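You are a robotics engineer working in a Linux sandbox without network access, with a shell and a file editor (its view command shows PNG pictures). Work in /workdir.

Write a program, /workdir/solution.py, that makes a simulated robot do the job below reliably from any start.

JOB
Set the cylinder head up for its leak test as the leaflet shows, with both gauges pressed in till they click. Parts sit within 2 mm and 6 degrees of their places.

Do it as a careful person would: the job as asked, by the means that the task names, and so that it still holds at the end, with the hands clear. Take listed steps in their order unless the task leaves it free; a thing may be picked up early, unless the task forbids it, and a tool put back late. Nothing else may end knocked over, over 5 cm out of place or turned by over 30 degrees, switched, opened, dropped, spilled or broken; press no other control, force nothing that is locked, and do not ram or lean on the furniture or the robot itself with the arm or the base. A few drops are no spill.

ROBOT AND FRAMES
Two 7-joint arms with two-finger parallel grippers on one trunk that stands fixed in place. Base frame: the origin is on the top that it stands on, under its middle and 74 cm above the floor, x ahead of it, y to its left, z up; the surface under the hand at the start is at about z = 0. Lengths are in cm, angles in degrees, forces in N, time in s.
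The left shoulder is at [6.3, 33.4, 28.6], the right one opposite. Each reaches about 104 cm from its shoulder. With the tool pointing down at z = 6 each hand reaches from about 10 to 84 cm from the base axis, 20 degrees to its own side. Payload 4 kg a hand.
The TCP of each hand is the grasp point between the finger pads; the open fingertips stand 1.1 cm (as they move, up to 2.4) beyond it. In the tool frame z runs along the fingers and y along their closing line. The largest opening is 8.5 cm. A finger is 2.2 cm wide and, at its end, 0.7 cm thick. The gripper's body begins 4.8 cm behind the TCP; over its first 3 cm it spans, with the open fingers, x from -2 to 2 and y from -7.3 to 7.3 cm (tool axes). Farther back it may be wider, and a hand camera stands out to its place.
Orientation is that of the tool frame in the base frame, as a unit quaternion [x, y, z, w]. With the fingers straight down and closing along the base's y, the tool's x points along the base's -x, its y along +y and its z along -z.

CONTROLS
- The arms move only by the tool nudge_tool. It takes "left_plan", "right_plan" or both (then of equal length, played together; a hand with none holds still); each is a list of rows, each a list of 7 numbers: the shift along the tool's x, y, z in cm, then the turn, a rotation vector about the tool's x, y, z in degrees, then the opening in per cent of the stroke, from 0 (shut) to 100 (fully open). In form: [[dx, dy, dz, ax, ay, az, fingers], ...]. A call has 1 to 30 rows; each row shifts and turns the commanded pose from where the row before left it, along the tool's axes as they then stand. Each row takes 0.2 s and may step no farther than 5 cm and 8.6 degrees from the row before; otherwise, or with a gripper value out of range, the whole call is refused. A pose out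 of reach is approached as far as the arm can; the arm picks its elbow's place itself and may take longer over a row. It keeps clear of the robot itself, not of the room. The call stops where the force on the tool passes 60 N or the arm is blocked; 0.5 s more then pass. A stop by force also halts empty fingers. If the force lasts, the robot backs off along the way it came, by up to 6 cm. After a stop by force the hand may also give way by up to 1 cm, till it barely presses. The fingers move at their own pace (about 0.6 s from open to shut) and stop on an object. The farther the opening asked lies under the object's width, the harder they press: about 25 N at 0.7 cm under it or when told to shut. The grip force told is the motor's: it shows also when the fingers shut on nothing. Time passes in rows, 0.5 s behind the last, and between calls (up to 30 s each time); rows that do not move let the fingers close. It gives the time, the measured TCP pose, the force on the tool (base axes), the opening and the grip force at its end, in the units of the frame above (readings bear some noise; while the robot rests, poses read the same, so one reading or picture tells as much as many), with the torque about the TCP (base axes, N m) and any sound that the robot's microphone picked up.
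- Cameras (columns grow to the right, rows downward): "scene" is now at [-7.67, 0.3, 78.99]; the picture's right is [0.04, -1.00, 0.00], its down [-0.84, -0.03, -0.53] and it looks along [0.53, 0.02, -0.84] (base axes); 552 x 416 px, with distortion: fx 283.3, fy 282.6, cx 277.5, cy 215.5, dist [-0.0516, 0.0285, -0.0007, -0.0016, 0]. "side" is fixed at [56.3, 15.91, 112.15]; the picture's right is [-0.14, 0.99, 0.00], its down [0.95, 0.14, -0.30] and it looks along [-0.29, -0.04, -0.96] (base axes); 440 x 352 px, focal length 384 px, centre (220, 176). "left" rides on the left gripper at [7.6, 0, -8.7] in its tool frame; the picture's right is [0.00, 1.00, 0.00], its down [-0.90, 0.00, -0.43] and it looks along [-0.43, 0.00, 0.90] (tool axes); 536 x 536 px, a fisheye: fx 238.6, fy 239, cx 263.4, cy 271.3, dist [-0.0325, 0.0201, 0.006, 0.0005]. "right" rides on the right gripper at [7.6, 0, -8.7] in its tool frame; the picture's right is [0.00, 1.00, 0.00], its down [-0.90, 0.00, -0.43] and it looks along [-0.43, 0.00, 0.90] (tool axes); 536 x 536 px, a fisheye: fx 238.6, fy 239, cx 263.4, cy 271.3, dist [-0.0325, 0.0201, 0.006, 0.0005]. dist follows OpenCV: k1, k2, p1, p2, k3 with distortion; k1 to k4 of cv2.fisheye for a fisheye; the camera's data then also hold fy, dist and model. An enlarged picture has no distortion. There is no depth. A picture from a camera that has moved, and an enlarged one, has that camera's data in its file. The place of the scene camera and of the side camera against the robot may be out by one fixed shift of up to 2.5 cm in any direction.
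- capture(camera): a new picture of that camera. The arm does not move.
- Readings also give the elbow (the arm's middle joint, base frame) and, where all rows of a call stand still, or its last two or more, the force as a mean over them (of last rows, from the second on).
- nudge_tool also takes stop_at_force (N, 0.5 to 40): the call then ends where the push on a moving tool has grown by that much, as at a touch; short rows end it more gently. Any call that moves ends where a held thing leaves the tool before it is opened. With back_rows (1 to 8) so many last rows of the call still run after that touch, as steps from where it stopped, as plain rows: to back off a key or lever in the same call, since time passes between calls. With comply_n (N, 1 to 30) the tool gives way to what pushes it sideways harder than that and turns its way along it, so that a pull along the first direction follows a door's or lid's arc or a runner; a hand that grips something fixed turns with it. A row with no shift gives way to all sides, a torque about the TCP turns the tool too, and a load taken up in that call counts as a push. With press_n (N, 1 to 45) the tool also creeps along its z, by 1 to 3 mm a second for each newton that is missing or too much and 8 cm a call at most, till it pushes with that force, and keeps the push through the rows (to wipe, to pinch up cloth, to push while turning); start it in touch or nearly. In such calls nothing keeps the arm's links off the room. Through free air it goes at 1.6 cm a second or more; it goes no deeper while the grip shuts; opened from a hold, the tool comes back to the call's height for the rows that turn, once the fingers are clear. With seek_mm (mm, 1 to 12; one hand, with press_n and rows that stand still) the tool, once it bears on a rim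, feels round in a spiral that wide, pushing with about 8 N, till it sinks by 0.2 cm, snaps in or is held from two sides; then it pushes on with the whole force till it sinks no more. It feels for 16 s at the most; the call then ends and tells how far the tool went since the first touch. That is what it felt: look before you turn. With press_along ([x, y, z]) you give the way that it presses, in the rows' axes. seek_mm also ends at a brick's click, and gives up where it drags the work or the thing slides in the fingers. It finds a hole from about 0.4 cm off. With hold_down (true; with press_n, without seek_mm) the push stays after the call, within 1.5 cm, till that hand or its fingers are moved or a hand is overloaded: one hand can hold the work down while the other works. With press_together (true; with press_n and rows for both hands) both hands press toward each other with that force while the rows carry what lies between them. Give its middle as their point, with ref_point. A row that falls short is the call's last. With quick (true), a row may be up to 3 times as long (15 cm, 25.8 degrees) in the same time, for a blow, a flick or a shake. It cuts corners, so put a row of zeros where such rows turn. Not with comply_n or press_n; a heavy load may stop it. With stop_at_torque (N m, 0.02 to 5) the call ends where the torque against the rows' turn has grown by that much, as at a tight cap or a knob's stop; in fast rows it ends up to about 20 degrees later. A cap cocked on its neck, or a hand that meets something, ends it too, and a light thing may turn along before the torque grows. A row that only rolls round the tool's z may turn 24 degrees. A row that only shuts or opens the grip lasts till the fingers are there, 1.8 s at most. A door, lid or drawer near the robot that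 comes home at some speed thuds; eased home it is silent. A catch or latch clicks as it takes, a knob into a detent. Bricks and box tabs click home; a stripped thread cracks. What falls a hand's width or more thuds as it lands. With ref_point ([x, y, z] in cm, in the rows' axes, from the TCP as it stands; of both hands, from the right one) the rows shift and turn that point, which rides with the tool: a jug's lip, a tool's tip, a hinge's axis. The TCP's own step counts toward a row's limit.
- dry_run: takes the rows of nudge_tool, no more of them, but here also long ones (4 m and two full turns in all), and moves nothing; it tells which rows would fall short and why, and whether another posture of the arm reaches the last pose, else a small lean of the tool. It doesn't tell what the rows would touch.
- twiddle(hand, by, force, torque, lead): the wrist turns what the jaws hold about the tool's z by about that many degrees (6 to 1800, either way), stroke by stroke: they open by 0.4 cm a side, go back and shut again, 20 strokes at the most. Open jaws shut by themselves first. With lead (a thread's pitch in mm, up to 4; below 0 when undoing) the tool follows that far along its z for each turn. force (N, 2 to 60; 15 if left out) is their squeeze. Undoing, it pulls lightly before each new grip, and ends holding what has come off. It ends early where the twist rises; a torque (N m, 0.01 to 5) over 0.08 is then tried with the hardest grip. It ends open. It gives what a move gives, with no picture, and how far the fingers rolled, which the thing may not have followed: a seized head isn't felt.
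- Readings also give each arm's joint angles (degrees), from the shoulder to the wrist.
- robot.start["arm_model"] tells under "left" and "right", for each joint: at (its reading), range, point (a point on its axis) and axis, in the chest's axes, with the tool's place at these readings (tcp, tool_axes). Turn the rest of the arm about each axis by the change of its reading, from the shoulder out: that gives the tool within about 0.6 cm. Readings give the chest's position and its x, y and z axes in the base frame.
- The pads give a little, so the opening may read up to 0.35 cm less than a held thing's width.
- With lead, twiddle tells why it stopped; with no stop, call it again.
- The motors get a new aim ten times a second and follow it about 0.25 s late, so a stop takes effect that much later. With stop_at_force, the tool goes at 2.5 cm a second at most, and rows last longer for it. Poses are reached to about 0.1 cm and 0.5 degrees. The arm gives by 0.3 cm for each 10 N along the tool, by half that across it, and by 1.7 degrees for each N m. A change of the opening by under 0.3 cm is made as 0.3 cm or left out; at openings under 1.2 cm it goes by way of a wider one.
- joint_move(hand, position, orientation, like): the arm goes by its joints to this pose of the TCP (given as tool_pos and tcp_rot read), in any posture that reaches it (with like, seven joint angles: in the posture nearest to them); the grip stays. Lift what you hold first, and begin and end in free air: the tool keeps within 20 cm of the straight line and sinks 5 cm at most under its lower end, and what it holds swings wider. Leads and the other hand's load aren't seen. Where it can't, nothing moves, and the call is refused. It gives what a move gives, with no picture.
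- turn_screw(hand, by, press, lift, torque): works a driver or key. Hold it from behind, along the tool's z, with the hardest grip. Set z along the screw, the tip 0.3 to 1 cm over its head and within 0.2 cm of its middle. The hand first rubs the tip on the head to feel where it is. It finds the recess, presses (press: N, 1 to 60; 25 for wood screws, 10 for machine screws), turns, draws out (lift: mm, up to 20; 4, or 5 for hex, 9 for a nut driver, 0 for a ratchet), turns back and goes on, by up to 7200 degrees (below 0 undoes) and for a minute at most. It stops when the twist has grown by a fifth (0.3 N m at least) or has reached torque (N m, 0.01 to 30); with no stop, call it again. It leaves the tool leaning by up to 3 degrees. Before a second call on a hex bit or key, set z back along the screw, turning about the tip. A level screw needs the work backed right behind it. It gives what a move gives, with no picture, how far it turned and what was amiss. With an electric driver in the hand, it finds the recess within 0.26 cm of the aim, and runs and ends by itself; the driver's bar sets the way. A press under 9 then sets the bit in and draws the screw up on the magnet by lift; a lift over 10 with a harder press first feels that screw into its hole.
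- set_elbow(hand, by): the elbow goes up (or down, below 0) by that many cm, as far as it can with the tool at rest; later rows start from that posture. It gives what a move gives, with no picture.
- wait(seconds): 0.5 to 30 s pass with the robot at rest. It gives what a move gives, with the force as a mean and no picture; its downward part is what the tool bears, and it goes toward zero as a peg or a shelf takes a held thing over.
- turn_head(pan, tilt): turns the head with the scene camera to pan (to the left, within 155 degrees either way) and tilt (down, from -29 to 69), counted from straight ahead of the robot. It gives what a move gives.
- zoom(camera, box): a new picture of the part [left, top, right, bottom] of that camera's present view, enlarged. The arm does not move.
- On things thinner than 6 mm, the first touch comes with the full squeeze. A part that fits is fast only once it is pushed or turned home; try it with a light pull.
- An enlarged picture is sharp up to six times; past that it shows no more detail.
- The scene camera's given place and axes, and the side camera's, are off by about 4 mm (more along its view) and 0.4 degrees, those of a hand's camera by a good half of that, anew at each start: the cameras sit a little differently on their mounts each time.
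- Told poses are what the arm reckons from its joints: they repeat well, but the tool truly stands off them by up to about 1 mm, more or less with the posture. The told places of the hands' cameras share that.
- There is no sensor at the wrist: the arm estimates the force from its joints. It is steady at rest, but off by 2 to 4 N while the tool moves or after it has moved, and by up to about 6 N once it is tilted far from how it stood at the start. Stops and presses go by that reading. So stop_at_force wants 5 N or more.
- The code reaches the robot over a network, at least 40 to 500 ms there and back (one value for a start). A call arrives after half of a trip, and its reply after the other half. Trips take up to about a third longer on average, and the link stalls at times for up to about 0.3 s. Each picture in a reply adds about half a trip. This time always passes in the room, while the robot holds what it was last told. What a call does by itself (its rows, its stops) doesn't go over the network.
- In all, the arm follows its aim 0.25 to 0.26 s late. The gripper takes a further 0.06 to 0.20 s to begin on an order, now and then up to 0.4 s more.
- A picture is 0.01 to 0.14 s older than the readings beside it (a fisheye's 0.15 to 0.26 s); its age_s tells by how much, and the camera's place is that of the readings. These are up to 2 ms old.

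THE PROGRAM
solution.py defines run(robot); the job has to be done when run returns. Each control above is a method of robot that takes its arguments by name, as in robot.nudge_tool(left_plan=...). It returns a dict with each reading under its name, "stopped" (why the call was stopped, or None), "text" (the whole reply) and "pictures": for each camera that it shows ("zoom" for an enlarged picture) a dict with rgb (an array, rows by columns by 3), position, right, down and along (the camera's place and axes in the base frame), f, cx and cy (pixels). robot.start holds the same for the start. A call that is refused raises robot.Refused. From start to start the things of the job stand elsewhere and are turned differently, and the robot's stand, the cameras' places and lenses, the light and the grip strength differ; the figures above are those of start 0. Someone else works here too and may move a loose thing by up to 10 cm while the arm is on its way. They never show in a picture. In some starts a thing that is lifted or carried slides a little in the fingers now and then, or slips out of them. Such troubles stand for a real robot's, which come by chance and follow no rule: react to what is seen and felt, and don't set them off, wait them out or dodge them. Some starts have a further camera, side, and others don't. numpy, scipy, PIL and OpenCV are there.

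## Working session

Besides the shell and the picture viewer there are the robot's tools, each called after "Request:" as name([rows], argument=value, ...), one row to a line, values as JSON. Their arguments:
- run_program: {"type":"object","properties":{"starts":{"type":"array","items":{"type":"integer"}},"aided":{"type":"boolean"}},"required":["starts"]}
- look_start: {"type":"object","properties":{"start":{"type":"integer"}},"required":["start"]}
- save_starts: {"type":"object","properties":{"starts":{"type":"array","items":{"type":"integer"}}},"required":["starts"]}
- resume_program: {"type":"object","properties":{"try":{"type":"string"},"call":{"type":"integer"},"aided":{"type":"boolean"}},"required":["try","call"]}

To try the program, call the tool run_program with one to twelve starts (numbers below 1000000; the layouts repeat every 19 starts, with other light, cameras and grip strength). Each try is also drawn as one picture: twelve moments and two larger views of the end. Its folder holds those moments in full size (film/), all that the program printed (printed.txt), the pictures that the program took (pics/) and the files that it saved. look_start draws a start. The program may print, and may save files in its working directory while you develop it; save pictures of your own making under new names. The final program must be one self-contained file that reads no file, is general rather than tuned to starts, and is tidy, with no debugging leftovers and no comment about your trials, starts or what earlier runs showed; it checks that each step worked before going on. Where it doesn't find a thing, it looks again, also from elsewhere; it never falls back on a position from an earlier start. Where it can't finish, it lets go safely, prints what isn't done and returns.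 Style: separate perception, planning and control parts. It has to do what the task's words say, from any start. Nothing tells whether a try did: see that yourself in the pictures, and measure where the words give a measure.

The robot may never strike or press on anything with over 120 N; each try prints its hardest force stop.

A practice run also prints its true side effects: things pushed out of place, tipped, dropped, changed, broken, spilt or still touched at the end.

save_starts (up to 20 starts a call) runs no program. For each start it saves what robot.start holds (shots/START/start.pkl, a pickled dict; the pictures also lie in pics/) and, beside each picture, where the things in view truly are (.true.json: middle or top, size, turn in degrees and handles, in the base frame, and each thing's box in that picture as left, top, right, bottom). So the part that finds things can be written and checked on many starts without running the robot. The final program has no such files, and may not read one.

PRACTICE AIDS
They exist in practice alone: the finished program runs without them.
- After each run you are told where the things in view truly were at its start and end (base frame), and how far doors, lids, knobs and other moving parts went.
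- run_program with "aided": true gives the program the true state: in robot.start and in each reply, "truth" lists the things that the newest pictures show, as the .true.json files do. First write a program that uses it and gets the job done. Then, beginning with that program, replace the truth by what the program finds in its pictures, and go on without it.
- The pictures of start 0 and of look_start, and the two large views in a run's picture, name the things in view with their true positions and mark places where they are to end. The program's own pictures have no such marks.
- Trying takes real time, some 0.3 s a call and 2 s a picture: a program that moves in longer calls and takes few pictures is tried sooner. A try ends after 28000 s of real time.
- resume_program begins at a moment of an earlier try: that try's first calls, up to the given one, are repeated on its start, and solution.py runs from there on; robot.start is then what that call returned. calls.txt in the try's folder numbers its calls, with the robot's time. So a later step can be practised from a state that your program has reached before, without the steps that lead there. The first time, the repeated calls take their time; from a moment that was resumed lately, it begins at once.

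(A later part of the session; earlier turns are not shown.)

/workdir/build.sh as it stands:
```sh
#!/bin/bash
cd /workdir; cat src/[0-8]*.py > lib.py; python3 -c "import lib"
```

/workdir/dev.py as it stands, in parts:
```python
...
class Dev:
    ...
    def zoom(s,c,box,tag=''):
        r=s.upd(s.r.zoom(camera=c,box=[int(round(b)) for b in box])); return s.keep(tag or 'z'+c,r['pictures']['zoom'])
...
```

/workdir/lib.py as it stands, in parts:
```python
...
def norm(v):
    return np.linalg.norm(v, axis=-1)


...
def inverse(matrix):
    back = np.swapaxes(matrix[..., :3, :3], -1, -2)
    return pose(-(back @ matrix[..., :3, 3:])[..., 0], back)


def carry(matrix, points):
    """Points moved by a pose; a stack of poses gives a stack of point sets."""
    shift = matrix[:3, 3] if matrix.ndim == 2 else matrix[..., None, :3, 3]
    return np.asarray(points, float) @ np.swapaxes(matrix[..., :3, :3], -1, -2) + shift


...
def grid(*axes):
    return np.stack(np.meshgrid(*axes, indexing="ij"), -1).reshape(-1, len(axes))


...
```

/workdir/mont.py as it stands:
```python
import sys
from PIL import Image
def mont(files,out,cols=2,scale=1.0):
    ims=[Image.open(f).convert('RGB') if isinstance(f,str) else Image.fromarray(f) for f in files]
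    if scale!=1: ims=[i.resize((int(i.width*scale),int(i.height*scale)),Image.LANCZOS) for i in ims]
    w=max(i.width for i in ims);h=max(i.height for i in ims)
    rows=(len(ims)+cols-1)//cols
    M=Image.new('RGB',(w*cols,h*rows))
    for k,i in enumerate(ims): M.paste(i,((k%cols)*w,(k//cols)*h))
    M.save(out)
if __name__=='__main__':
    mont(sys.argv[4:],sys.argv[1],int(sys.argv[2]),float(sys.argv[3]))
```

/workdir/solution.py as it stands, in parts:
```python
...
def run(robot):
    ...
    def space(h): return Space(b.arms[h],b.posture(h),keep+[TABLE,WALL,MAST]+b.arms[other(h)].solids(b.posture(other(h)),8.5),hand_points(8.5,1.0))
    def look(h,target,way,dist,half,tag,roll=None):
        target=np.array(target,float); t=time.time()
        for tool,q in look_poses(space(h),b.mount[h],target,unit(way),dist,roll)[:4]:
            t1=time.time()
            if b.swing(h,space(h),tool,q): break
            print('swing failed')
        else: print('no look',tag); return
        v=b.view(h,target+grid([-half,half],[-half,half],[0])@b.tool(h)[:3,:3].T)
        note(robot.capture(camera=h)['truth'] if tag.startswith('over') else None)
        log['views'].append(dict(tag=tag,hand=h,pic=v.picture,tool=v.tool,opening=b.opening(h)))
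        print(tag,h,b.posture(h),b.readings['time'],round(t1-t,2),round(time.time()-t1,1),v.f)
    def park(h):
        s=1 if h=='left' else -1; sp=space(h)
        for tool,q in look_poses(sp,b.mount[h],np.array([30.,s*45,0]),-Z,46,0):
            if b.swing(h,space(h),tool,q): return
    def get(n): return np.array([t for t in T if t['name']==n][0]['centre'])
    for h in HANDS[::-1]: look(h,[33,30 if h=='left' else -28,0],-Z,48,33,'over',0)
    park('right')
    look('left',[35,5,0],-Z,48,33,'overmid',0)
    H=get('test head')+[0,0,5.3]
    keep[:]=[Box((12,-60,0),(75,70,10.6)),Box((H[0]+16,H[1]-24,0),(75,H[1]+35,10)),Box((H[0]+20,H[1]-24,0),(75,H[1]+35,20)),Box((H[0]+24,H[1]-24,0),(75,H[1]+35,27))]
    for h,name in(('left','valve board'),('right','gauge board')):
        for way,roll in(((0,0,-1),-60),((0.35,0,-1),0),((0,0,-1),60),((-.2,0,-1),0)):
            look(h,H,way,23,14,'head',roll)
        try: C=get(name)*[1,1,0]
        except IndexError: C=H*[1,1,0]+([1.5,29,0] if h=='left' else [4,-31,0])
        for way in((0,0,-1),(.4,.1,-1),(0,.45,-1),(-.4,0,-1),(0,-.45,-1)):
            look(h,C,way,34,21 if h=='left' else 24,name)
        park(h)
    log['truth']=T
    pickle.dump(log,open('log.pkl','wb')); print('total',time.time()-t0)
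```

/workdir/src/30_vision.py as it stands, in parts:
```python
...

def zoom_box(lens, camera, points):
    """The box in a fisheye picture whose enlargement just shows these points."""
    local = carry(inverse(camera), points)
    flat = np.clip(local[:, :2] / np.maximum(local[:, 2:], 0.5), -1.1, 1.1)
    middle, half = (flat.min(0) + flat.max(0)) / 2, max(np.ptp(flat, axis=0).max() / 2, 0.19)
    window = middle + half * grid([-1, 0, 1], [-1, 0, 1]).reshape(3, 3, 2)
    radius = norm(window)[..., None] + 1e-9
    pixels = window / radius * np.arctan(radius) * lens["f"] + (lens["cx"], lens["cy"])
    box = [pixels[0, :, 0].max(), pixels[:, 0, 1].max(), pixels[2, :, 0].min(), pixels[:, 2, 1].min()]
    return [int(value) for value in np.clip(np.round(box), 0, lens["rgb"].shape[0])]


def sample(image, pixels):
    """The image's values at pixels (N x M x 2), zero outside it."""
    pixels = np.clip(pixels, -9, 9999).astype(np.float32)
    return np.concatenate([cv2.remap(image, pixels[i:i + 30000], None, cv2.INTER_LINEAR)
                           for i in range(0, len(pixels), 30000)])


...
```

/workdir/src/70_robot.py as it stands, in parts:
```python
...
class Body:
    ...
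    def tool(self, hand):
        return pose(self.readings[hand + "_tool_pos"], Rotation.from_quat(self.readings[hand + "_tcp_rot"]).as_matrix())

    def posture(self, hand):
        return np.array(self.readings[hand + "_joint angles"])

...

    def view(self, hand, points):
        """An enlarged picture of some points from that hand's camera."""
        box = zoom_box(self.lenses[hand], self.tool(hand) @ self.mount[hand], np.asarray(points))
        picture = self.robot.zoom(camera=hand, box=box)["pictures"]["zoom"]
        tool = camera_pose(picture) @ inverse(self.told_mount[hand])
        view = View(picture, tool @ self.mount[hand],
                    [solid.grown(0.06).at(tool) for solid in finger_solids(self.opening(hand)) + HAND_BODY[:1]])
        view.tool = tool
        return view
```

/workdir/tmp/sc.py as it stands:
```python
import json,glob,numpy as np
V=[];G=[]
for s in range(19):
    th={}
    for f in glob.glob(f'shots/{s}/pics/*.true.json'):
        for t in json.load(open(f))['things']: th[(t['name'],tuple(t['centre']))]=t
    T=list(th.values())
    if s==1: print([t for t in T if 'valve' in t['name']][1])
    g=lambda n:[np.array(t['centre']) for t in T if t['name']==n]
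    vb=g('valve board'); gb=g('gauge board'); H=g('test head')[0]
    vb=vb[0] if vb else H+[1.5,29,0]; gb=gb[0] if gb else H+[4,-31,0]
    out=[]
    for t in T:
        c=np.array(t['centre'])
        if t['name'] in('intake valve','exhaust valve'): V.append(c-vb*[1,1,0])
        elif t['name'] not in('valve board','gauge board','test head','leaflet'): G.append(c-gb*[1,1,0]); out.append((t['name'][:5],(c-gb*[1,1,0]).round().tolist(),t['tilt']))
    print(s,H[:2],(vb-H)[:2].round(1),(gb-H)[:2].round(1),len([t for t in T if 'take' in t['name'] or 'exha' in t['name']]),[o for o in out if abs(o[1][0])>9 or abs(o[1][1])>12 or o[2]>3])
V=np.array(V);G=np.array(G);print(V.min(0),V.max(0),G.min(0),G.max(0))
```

```bash
cd /workdir && sed -i "s/H=g('test head')\[0\]/H=(g('test head')+[np.array([22.5,5,0])])[0]/" tmp/sc.py && python3 tmp/sc.py | tail -9; python3 - <<'E'
import pickle
L=pickle.load(open('/workdir/runs/007_start12/log.pkl','rb'))
for t in L['truth']: print(t)
E
```

```text
11 [22.5  5. ] [ 1.5 29. ] [  2.5 -32.6] 8 [('deck ', [1.0, 16.0, 1.0], 0), ('vacuu', [-9.0, -14.0, 2.0], 0), ('leak ', [26.0, 44.0, 13.0], 0)]
12 [22.5  5. ] [ 1.4 28.7] [  4.7 -34. ] 8 [('deck ', [-5.0, 18.0, 1.0], 0)]
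13 [27.5  0. ] [ 1.5 29. ] [  4.  -31.5] 8 [('deck ', [-12.0, -7.0, 1.0], 0), ('deck ', [12.0, 1.0, 1.0], 0), ('leak ', [24.0, 39.0, 13.0], 0)]
14 [32.5  5. ] [ 3.1 28.1] [  4. -31.] 8 [('deck ', [11.0, 14.0, 1.0], 0), ('test ', [8.0, -9.0, 4.0], 6), ('vacuu', [-11.0, -10.0, 3.0], 0), ('leak ', [25.0, 30.0, 13.0], 0)]
15 [32.5  5. ] [ 1.5 29. ] [  4. -31.] 8 [('deck ', [2.0, 14.0, 1.0], 0), ('deck ', [-8.0, 15.0, 1.0], 90), ('test ', [6.0, -2.0, 4.0], 6), ('vacuu', [-12.0, -18.0, 2.0], 90), ('vacuu', [-12.0, -9.0, 3.0], 0), ('leak ', [26.0, 40.0, 13.0], 0)]
16 [32.5  5. ] [ 2.4 28.8] [  4.  -31.5] 8 [('deck ', [12.0, 13.0, 1.0], 0), ('deck ', [-2.0, -15.0, 1.0], 0), ('test ', [12.0, -2.0, 4.0], 6), ('vacuu', [-12.0, -9.0, 2.0], 0)]
17 [22.5  5. ] [ 1.5 29. ] [  4.  -31.5] 8 [('deck ', [-9.0, 15.0, 1.0], 0), ('deck ', [-2.0, -15.0, 1.0], 0), ('test ', [10.0, 3.0, 4.0], 0), ('vacuu', [-9.0, -14.0, 2.0], 0), ('leak ', [24.0, 39.0, 13.0], 0)]
18 [32.5  5. ] [ 1.5 29. ] [  4. -31.] 8 [('test ', [12.0, -6.0, 4.0], 5), ('vacuu', [-11.0, -14.0, 2.0], 0), ('leak ', [25.0, 40.0, 13.0], 0)]
[-19.5 -13.9   0.8] [12.5 18.1  4.8] [-11.8 -18.    0.6] [25.7 44.4 13.3]
{'name': 'intake valve', 'centre': [20.9, 41.5, 4.8], 'yaw': -90.0, 'tilt': 0}
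{'name': 'intake valve', 'centre': [26.9, 36.3, 4.8], 'yaw': -90.0, 'tilt': 0}
{'name': 'intake valve', 'centre': [13.6, 31.8, 0.9], 'yaw': -108.0, 'tilt': 81}
{'name': 'intake valve', 'centre': [30.4, 26.6, 3.4], 'yaw': -142.0, 'tilt': 69}
{'name': 'exhaust valve', 'centre': [24.7, 47.6, 0.8], 'yaw': 55.0, 'tilt': 83}
{'name': 'exhaust valve', 'centre': [13.7, 38.1, 0.8], 'yaw': 28.0, 'tilt': 83}
{'name': 'exhaust valve', 'centre': [26.8, 31.1, 4.8], 'yaw': -90.0, 'tilt': 0}
{'name': 'exhaust valve', 'centre': [20.8, 25.9, 4.8], 'yaw': -90.0, 'tilt': 0}
{'name': 'deck dowel', 'centre': [20.7, -18.7, 1.7], 'yaw': -93.0, 'tilt': 0}
{'name': 'deck dowel', 'centre': [22.1, -11.5, 1.3], 'yaw': 57.0, 'tilt': 0}
{'name': 'test plate', 'centre': [31.2, -29.2, 3.7], 'yaw': -93.0, 'tilt': 0}
{'name': 'vacuum gauge', 'centre': [20.1, -29.7, 2.7], 'yaw': -93.0, 'tilt': 0}
{'name': 'vacuum gauge', 'centre': [19.7, -37.1, 2.7], 'yaw': -93.0, 'tilt': 0}
{'name': 'gauge board', 'centre': [27.2, -29.0, 0.7], 'yaw': -93.0, 'tilt': 0}
{'name': 'valve board', 'centre': [23.9, 33.7, 1.7], 'yaw': -90.0, 'tilt': 0}
{'name': 'leak test leaflet', 'centre': [51.0, 13.9, 13.3], 'yaw': -94.0, 'tilt': 0}
{'name': 'test head', 'centre': [22.5, 5.0, 5.3], 'yaw': -90.0, 'tilt': 0}
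```

```bash
cd /workdir && python3 - <<'E'
import re
p='src/30_vision.py'; s=open(p).read()
a=s.index('def zoom_box'); b=s.index('def sample(')
s=s[:a]+'''def zoom_boxes(lens, camera, points, tiles):
    """Boxes in a fisheye picture whose enlargements together just show these points."""
    local = carry(inverse(camera), points)
    flat = np.clip(local[:, :2] / np.maximum(local[:, 2:], 0.5), (-1.0, -1.3), (1.0, 0.9))
    middle, half = (flat.min(0) + flat.max(0)) / 2, max(np.ptp(flat, axis=0).max() / 2 / tiles, 0.19)
    for tile in grid(np.arange(tiles), np.arange(tiles)):
        window = middle + half * (1.85 * (tile - (tiles - 1) / 2) + grid([-1, 0, 1], [-1, 0, 1]).reshape(3, 3, 2))
        radius = norm(window)[..., None] + 1e-9
        pixels = window / radius * np.arctan(radius) * lens["f"] + (lens["cx"], lens["cy"])
        box = [pixels[0, :, 0].max(), pixels[:, 0, 1].max(), pixels[2, :, 0].min(), pixels[:, 2, 1].min()]
        yield [int(value) for value in np.clip(np.round(box), 0, lens["rgb"].shape[0])]


def stitch(pictures):
    """One picture out of overlapping enlargements that were taken from the same place."""
    if len(pictures) == 1:
        return pictures[0]
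    f = np.mean([p["f"] for p in pictures])
    lows = np.array([-np.array([p["cx"], p["cy"]]) / p["f"] for p in pictures])
    highs = lows + [np.array(p["rgb"].shape[1::-1]) / p["f"] for p in pictures]
    centre = -f * np.sort(lows, 0)[int(len(pictures) ** 0.5) - 1]
    size = (f * np.sort(highs, 0)[-int(len(pictures) ** 0.5)] + centre).astype(int)
    total = 0
    for p, low in zip(pictures, lows):
        weight = np.outer(*[np.bartlett(n) + 1e-3 for n in p["rgb"].shape[:2]])[..., None]
        warp = np.c_[f / p["f"] * np.eye(2), f * low + centre + (f / p["f"] - 1) / 2]
        total = total + cv2.warpAffine(np.dstack([p["rgb"] * weight, weight]), warp, tuple(size.tolist()),
                                       borderMode=cv2.BORDER_REPLICATE)
    return dict(pictures[0], rgb=np.round(total[..., :3] / total[..., 3:]).astype(np.uint8),
                f=f, cx=centre[0], cy=centre[1])


'''+s[b:]
open(p,'w').write(s)
p='src/70_robot.py'; s=open(p).read()
s=s.replace('''    def view(self, hand, points):''','''    def view(self, hand, points, tiles=1):''')
s=s.replace('''        box = zoom_box(self.lenses[hand], self.tool(hand) @ self.mount[hand], np.asarray(points))
        picture = self.robot.zoom(camera=hand, box=box)["pictures"]["zoom"]
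''','''        boxes = zoom_boxes(self.lenses[hand], self.tool(hand) @ self.mount[hand], np.asarray(points), tiles)
        picture = stitch([self.robot.zoom(camera=hand, box=box)["pictures"]["zoom"] for box in boxes])
''')
open(p,'w').write(s)
s=open('solution.py').read()
s=s.replace("def look(h,target,way,dist,half,tag,roll=None):","def look(h,target,way,dist,half,tag,roll=None,tiles=1):")
s=s.replace("v=b.view(h,target+grid([-half,half],[-half,half],[0])@b.tool(h)[:3,:3].T)","a=np.arange(12)*np.pi/6; v=b.view(h,target+half*np.c_[np.cos(a),np.sin(a),0*a],tiles)")
s=s.replace("        print(tag,h,b.posture(h),b.readings['time'],round(t1-t,2),round(time.time()-t1,1),v.f)\n","")
s=s.replace("48,33,'over',0)","48,36,'over',0,2)").replace("48,33,'overmid',0)","48,36,'overmid',0,2)")
s=s.replace("look(h,C,way,34,21 if h=='left' else 24,name)","look(h,C,way,36,23 if h=='left' else 25,name,None,2)")
s=s.replace("print('total',time.time()-t0)","print('total',time.time()-t0,[round(v['pic']['f']) for v in log['views']])")
open('solution.py','w').write(s)
E
./build.sh; grep -n "tiles" solution.py; for s in $(seq 0 18); do python3 - <<E
import pickle
d=pickle.load(open('/workdir/shots/$s/start.pkl','rb')); print($s,d['left_tool_pos'],d['right_tool_pos'],d['left_tcp_rot'],d['right_tcp_rot'])
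E
done
```

```text
13:    def look(h,target,way,dist,half,tag,roll=None,tiles=1):
20:        a=np.arange(12)*np.pi/6; v=b.view(h,target+half*np.c_[np.cos(a),np.sin(a),0*a],tiles)
0 [49.16, 39.62, 29.09] [37.58, -2.16, 39.34] [0.0, 1.0, 0.0, 0.0] [0.0, 1.0, 0.0, 0.0]
1 [38.43, 45.18, 36.64] [37.54, 3.18, 26.71] [0.0, 1.0, 0.0, 0.0] [0.001, 1.0, 0.0, 0.0]
2 [46.91, 44.74, 34.16] [37.57, -2.55, 31.71] [-0.001, 1.0, 0.0, 0.0] [0.002, 1.0, 0.0, 0.0]
3 [39.45, 37.43, 39.64] [37.32, -4.85, 39.61] [0.0, 1.0, 0.0, 0.001] [0.001, 1.0, 0.0, 0.0]
4 [52.5, 24.87, 28.96] [42.86, -16.72, 35.26] [-0.001, 1.0, 0.0, 0.001] [0.0, 1.0, 0.0, 0.0]
5 [50.38, 37.36, 31.66] [37.35, -4.07, 38.72] [0.001, 1.0, 0.0, 0.001] [0.0, 1.0, 0.0, -0.002]
6 [39.84, 46.49, 37.03] [37.62, -0.32, 34.15] [0.001, 1.0, 0.0, 0.0] [0.0, 1.0, 0.0, -0.001]
7 [42.36, 18.11, 34.31] [35.41, -12.76, 39.38] [0.001, 1.0, 0.001, 0.0] [0.0, 1.0, -0.001, -0.001]
8 [42.66, 17.35, 35.2] [35.54, -12.29, 38.16] [0.001, 1.0, 0.0, 0.001] [0.0, 1.0, 0.0, -0.001]
9 [33.8, 16.57, 36.57] [42.78, -16.78, 37.52] [0.0, 1.0, 0.001, 0.0] [0.0, 1.0, 0.0, 0.0]
10 [43.96, 31.91, 33.82] [36.69, -8.25, 36.24] [0.0, 1.0, -0.002, 0.001] [0.0, 1.0, 0.0, 0.001]
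11 [49.36, 50.82, 28.84] [37.54, -2.22, 29.71] [0.0, 1.0, 0.0, 0.0] [0.0, 1.0, -0.001, -0.001]
12 [20.85, 63.6, 31.8] [37.39, -33.55, 31.78] [0.0, 1.0, 0.0, 0.0] [0.0, 1.0, 0.0, 0.0]
13 [41.48, 19.86, 33.2] [43.15, -15.87, 29.93] [0.0, 1.0, 0.0, 0.0] [0.0, 1.0, 0.0, 0.0]
14 [39.83, 23.0, 29.51] [37.41, -3.84, 33.71] [0.0, 1.0, 0.0, 0.0] [0.0, 1.0, 0.0, 0.0]
15 [51.17, 45.84, 33.01] [37.61, -0.21, 33.95] [0.002, 1.0, 0.0, 0.0] [0.0, 1.0, 0.001, 0.0]
16 [31.61, 20.25, 38.91] [36.77, -8.02, 34.61] [0.002, 1.0, 0.0, 0.0] [0.001, 1.0, 0.0, 0.0]
17 [47.24, 26.81, 34.03] [42.44, -17.62, 31.23] [0.001, 1.0, 0.002, -0.002] [0.0, 1.0, 0.0, -0.001]
18 [39.75, 23.11, 31.73] [37.44, -3.83, 32.79] [0.001, 1.0, -0.001, 0.0] [0.001, 1.0, 0.0, 0.0]
```

Request:
run_program(starts=[12,15], aided=true)

```text
start 12: the program ran to its end; ended at 104 s after 89 calls; force stops 0; side effects: none; picture: runs/008_start12/film.png
truly, at the start (base frame, cm): intake valve middle [20.9, 41.5, 4.8], turned -90.0 degrees; intake valve middle [26.9, 36.3, 4.8], turned -90.0 degrees; intake valve middle [13.6, 31.8, 0.9], turned -108.0 degrees; intake valve middle [30.4, 26.6, 3.4], turned -142.0 degrees; exhaust valve middle [24.7, 47.6, 0.8], turned 55.0 degrees; exhaust valve middle [13.7, 38.1, 0.8], turned 28.0 degrees; exhaust valve middle [26.8, 31.1, 4.8], turned -90.0 degrees; exhaust valve middle [20.8, 25.9, 4.8], turned -90.0 degrees; deck dowel middle [20.7, -18.7, 1.7], turned -93.0 degrees; deck dowel middle [22.1, -11.5, 1.3], turned 57.0 degrees; test plate middle [31.2, -29.2, 3.7], turned -93.0 degrees; vacuum gauge middle [20.1, -29.7, 2.7], turned -93.0 degrees; vacuum gauge middle [19.7, -37.1, 2.7], turned -93.0 degrees; gauge board middle [27.2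, -29.0, 0.7], turned -93.0 degrees; valve board middle [23.9, 33.7, 1.7], turned -90.0 degrees
truly, at the end (base frame, cm): intake valve middle [20.9, 41.5, 4.8], turned -90.0 degrees; intake valve middle [26.9, 36.3, 4.8], turned -90.0 degrees; intake valve middle [13.6, 31.8, 0.9], turned -108.0 degrees; intake valve middle [30.4, 26.6, 3.4], turned -142.0 degrees; exhaust valve middle [24.7, 47.6, 0.8], turned 55.0 degrees; exhaust valve middle [13.7, 38.1, 0.8], turned 28.0 degrees; exhaust valve middle [26.8, 31.1, 4.8], turned -90.0 degrees; exhaust valve middle [20.8, 25.9, 4.8], turned -90.0 degrees; deck dowel middle [20.7, -18.7, 1.7], turned -93.0 degrees; deck dowel middle [22.1, -11.5, 1.3], turned 57.0 degrees; test plate middle [31.2, -29.2, 3.7], turned -93.0 degrees; vacuum gauge middle [20.1, -29.7, 2.7], turned -93.0 degrees; vacuum gauge middle [19.7, -37.1, 2.7], turned -93.0 degrees; valve board middle [23.9, 33.7, 1.7], turned -90.0 degrees; gauge board middle [27.2, -29.0, 0.7], turned -93.0 degrees; leak test leaflet middle [51.0, 13.9, 13.3], turned -94.0 degrees
total 66.98650860786438 [607, 606, 603, 379, 347, 376, 364, 732, 689, 711, 737, 715, 376, 345, 379, 364, 660, 647, 670, 685, 679]

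start 15: the program ran to its end; ended at 105 s after 92 calls; force stops 0; side effects: none; picture: runs/008_start15/film.png
truly, at the start (base frame, cm): intake valve middle [31.0, 41.8, 4.8], turned -90.0 degrees; intake valve middle [37.0, 36.6, 4.8], turned -90.0 degrees; intake valve middle [31.0, 31.4, 4.8], turned -90.0 degrees; intake valve middle [37.0, 26.2, 4.8], turned -90.0 degrees; exhaust valve middle [37.0, 41.8, 4.8], turned -90.0 degrees; exhaust valve middle [22.7, 39.3, 0.8], turned -53.0 degrees; exhaust valve middle [41.6, 48.5, 0.8], turned 1.0 degrees; exhaust valve middle [25.4, 27.0, 4.4], turned 7.0 degrees; deck dowel middle [38.6, -12.0, 1.3], turned 129.0 degrees; deck dowel middle [28.7, -11.2, 0.6], turned 180.0 degrees; test plate middle [43.0, -28.0, 3.6], turned -42.0 degrees; vacuum gauge middle [24.9, -44.0, 2.1], turned 149.0 degrees; vacuum gauge middle [24.9, -35.2, 2.7], turned -93.0 degrees; test head middle [32.5, 5.0, 5.3], turned -90.0 degrees; leak test leaflet middle [62.1, 13.6, 13.3], turned -88.0 degrees; valve board middle [34.0, 34.0, 1.7], turned -90.0 degrees
truly, at the end (base frame, cm): intake valve middle [31.0, 41.8, 4.8], turned -90.0 degrees; intake valve middle [37.0, 36.6, 4.8], turned -90.0 degrees; intake valve middle [31.0, 31.4, 4.8], turned -90.0 degrees; intake valve middle [37.0, 26.2, 4.8], turned -90.0 degrees; exhaust valve middle [37.0, 41.8, 4.8], turned -90.0 degrees; exhaust valve middle [22.7, 39.3, 0.8], turned -53.0 degrees; exhaust valve middle [41.6, 48.5, 0.8], turned 1.0 degrees; exhaust valve middle [25.4, 27.0, 4.4], turned 7.0 degrees; deck dowel middle [38.6, -12.0, 1.3], turned 129.0 degrees; deck dowel middle [28.7, -11.2, 0.6], turned 180.0 degrees; test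 plate middle [43.0, -28.0, 3.6], turned -42.0 degrees; vacuum gauge middle [24.9, -44.0, 2.1], turned 149.0 degrees; vacuum gauge middle [24.9, -35.2, 2.7], turned -93.0 degrees; valve board middle [34.0, 34.0, 1.7], turned -90.0 degrees; gauge board middle [32.3, -27.1, 0.7], turned -93.0 degrees
total 67.10691285133362 [603, 607, 603, 376, 347, 378, 364, 729, 667, 693, 737, 709, 376, 348, 378, 364, 665, 614, 670, 668, 638]
```

```bash
cd /workdir && python3 - <<'E'
import pickle
from mont import mont
L=pickle.load(open('runs/008_start15/log.pkl','rb'))
V=L['views']; print([v['pic']['rgb'].shape for v in V])
mont([V[i]['pic']['rgb'] for i in (8,9,17,18)],'tmp/a.png',2,.9)
E
du -sh runs/008_start15; df -h . | tail -1
```

```text
[(1022, 1030, 3), (1022, 1032, 3), (1023, 1028, 3), (536, 536, 3), (536, 536, 3), (536, 536, 3), (536, 536, 3), (1026, 1030, 3), (1024, 1028, 3), (1020, 1027, 3), (1025, 1027, 3), (1022, 1026, 3), (536, 536, 3), (536, 536, 3), (536, 536, 3), (536, 536, 3), (1022, 1028, 3), (1021, 1029, 3), (1023, 1027, 3), (1022, 1029, 3), (1024, 1028, 3)]
72M	runs/008_start15
/dev/vda        252G  1.9G   80G   3% /
```

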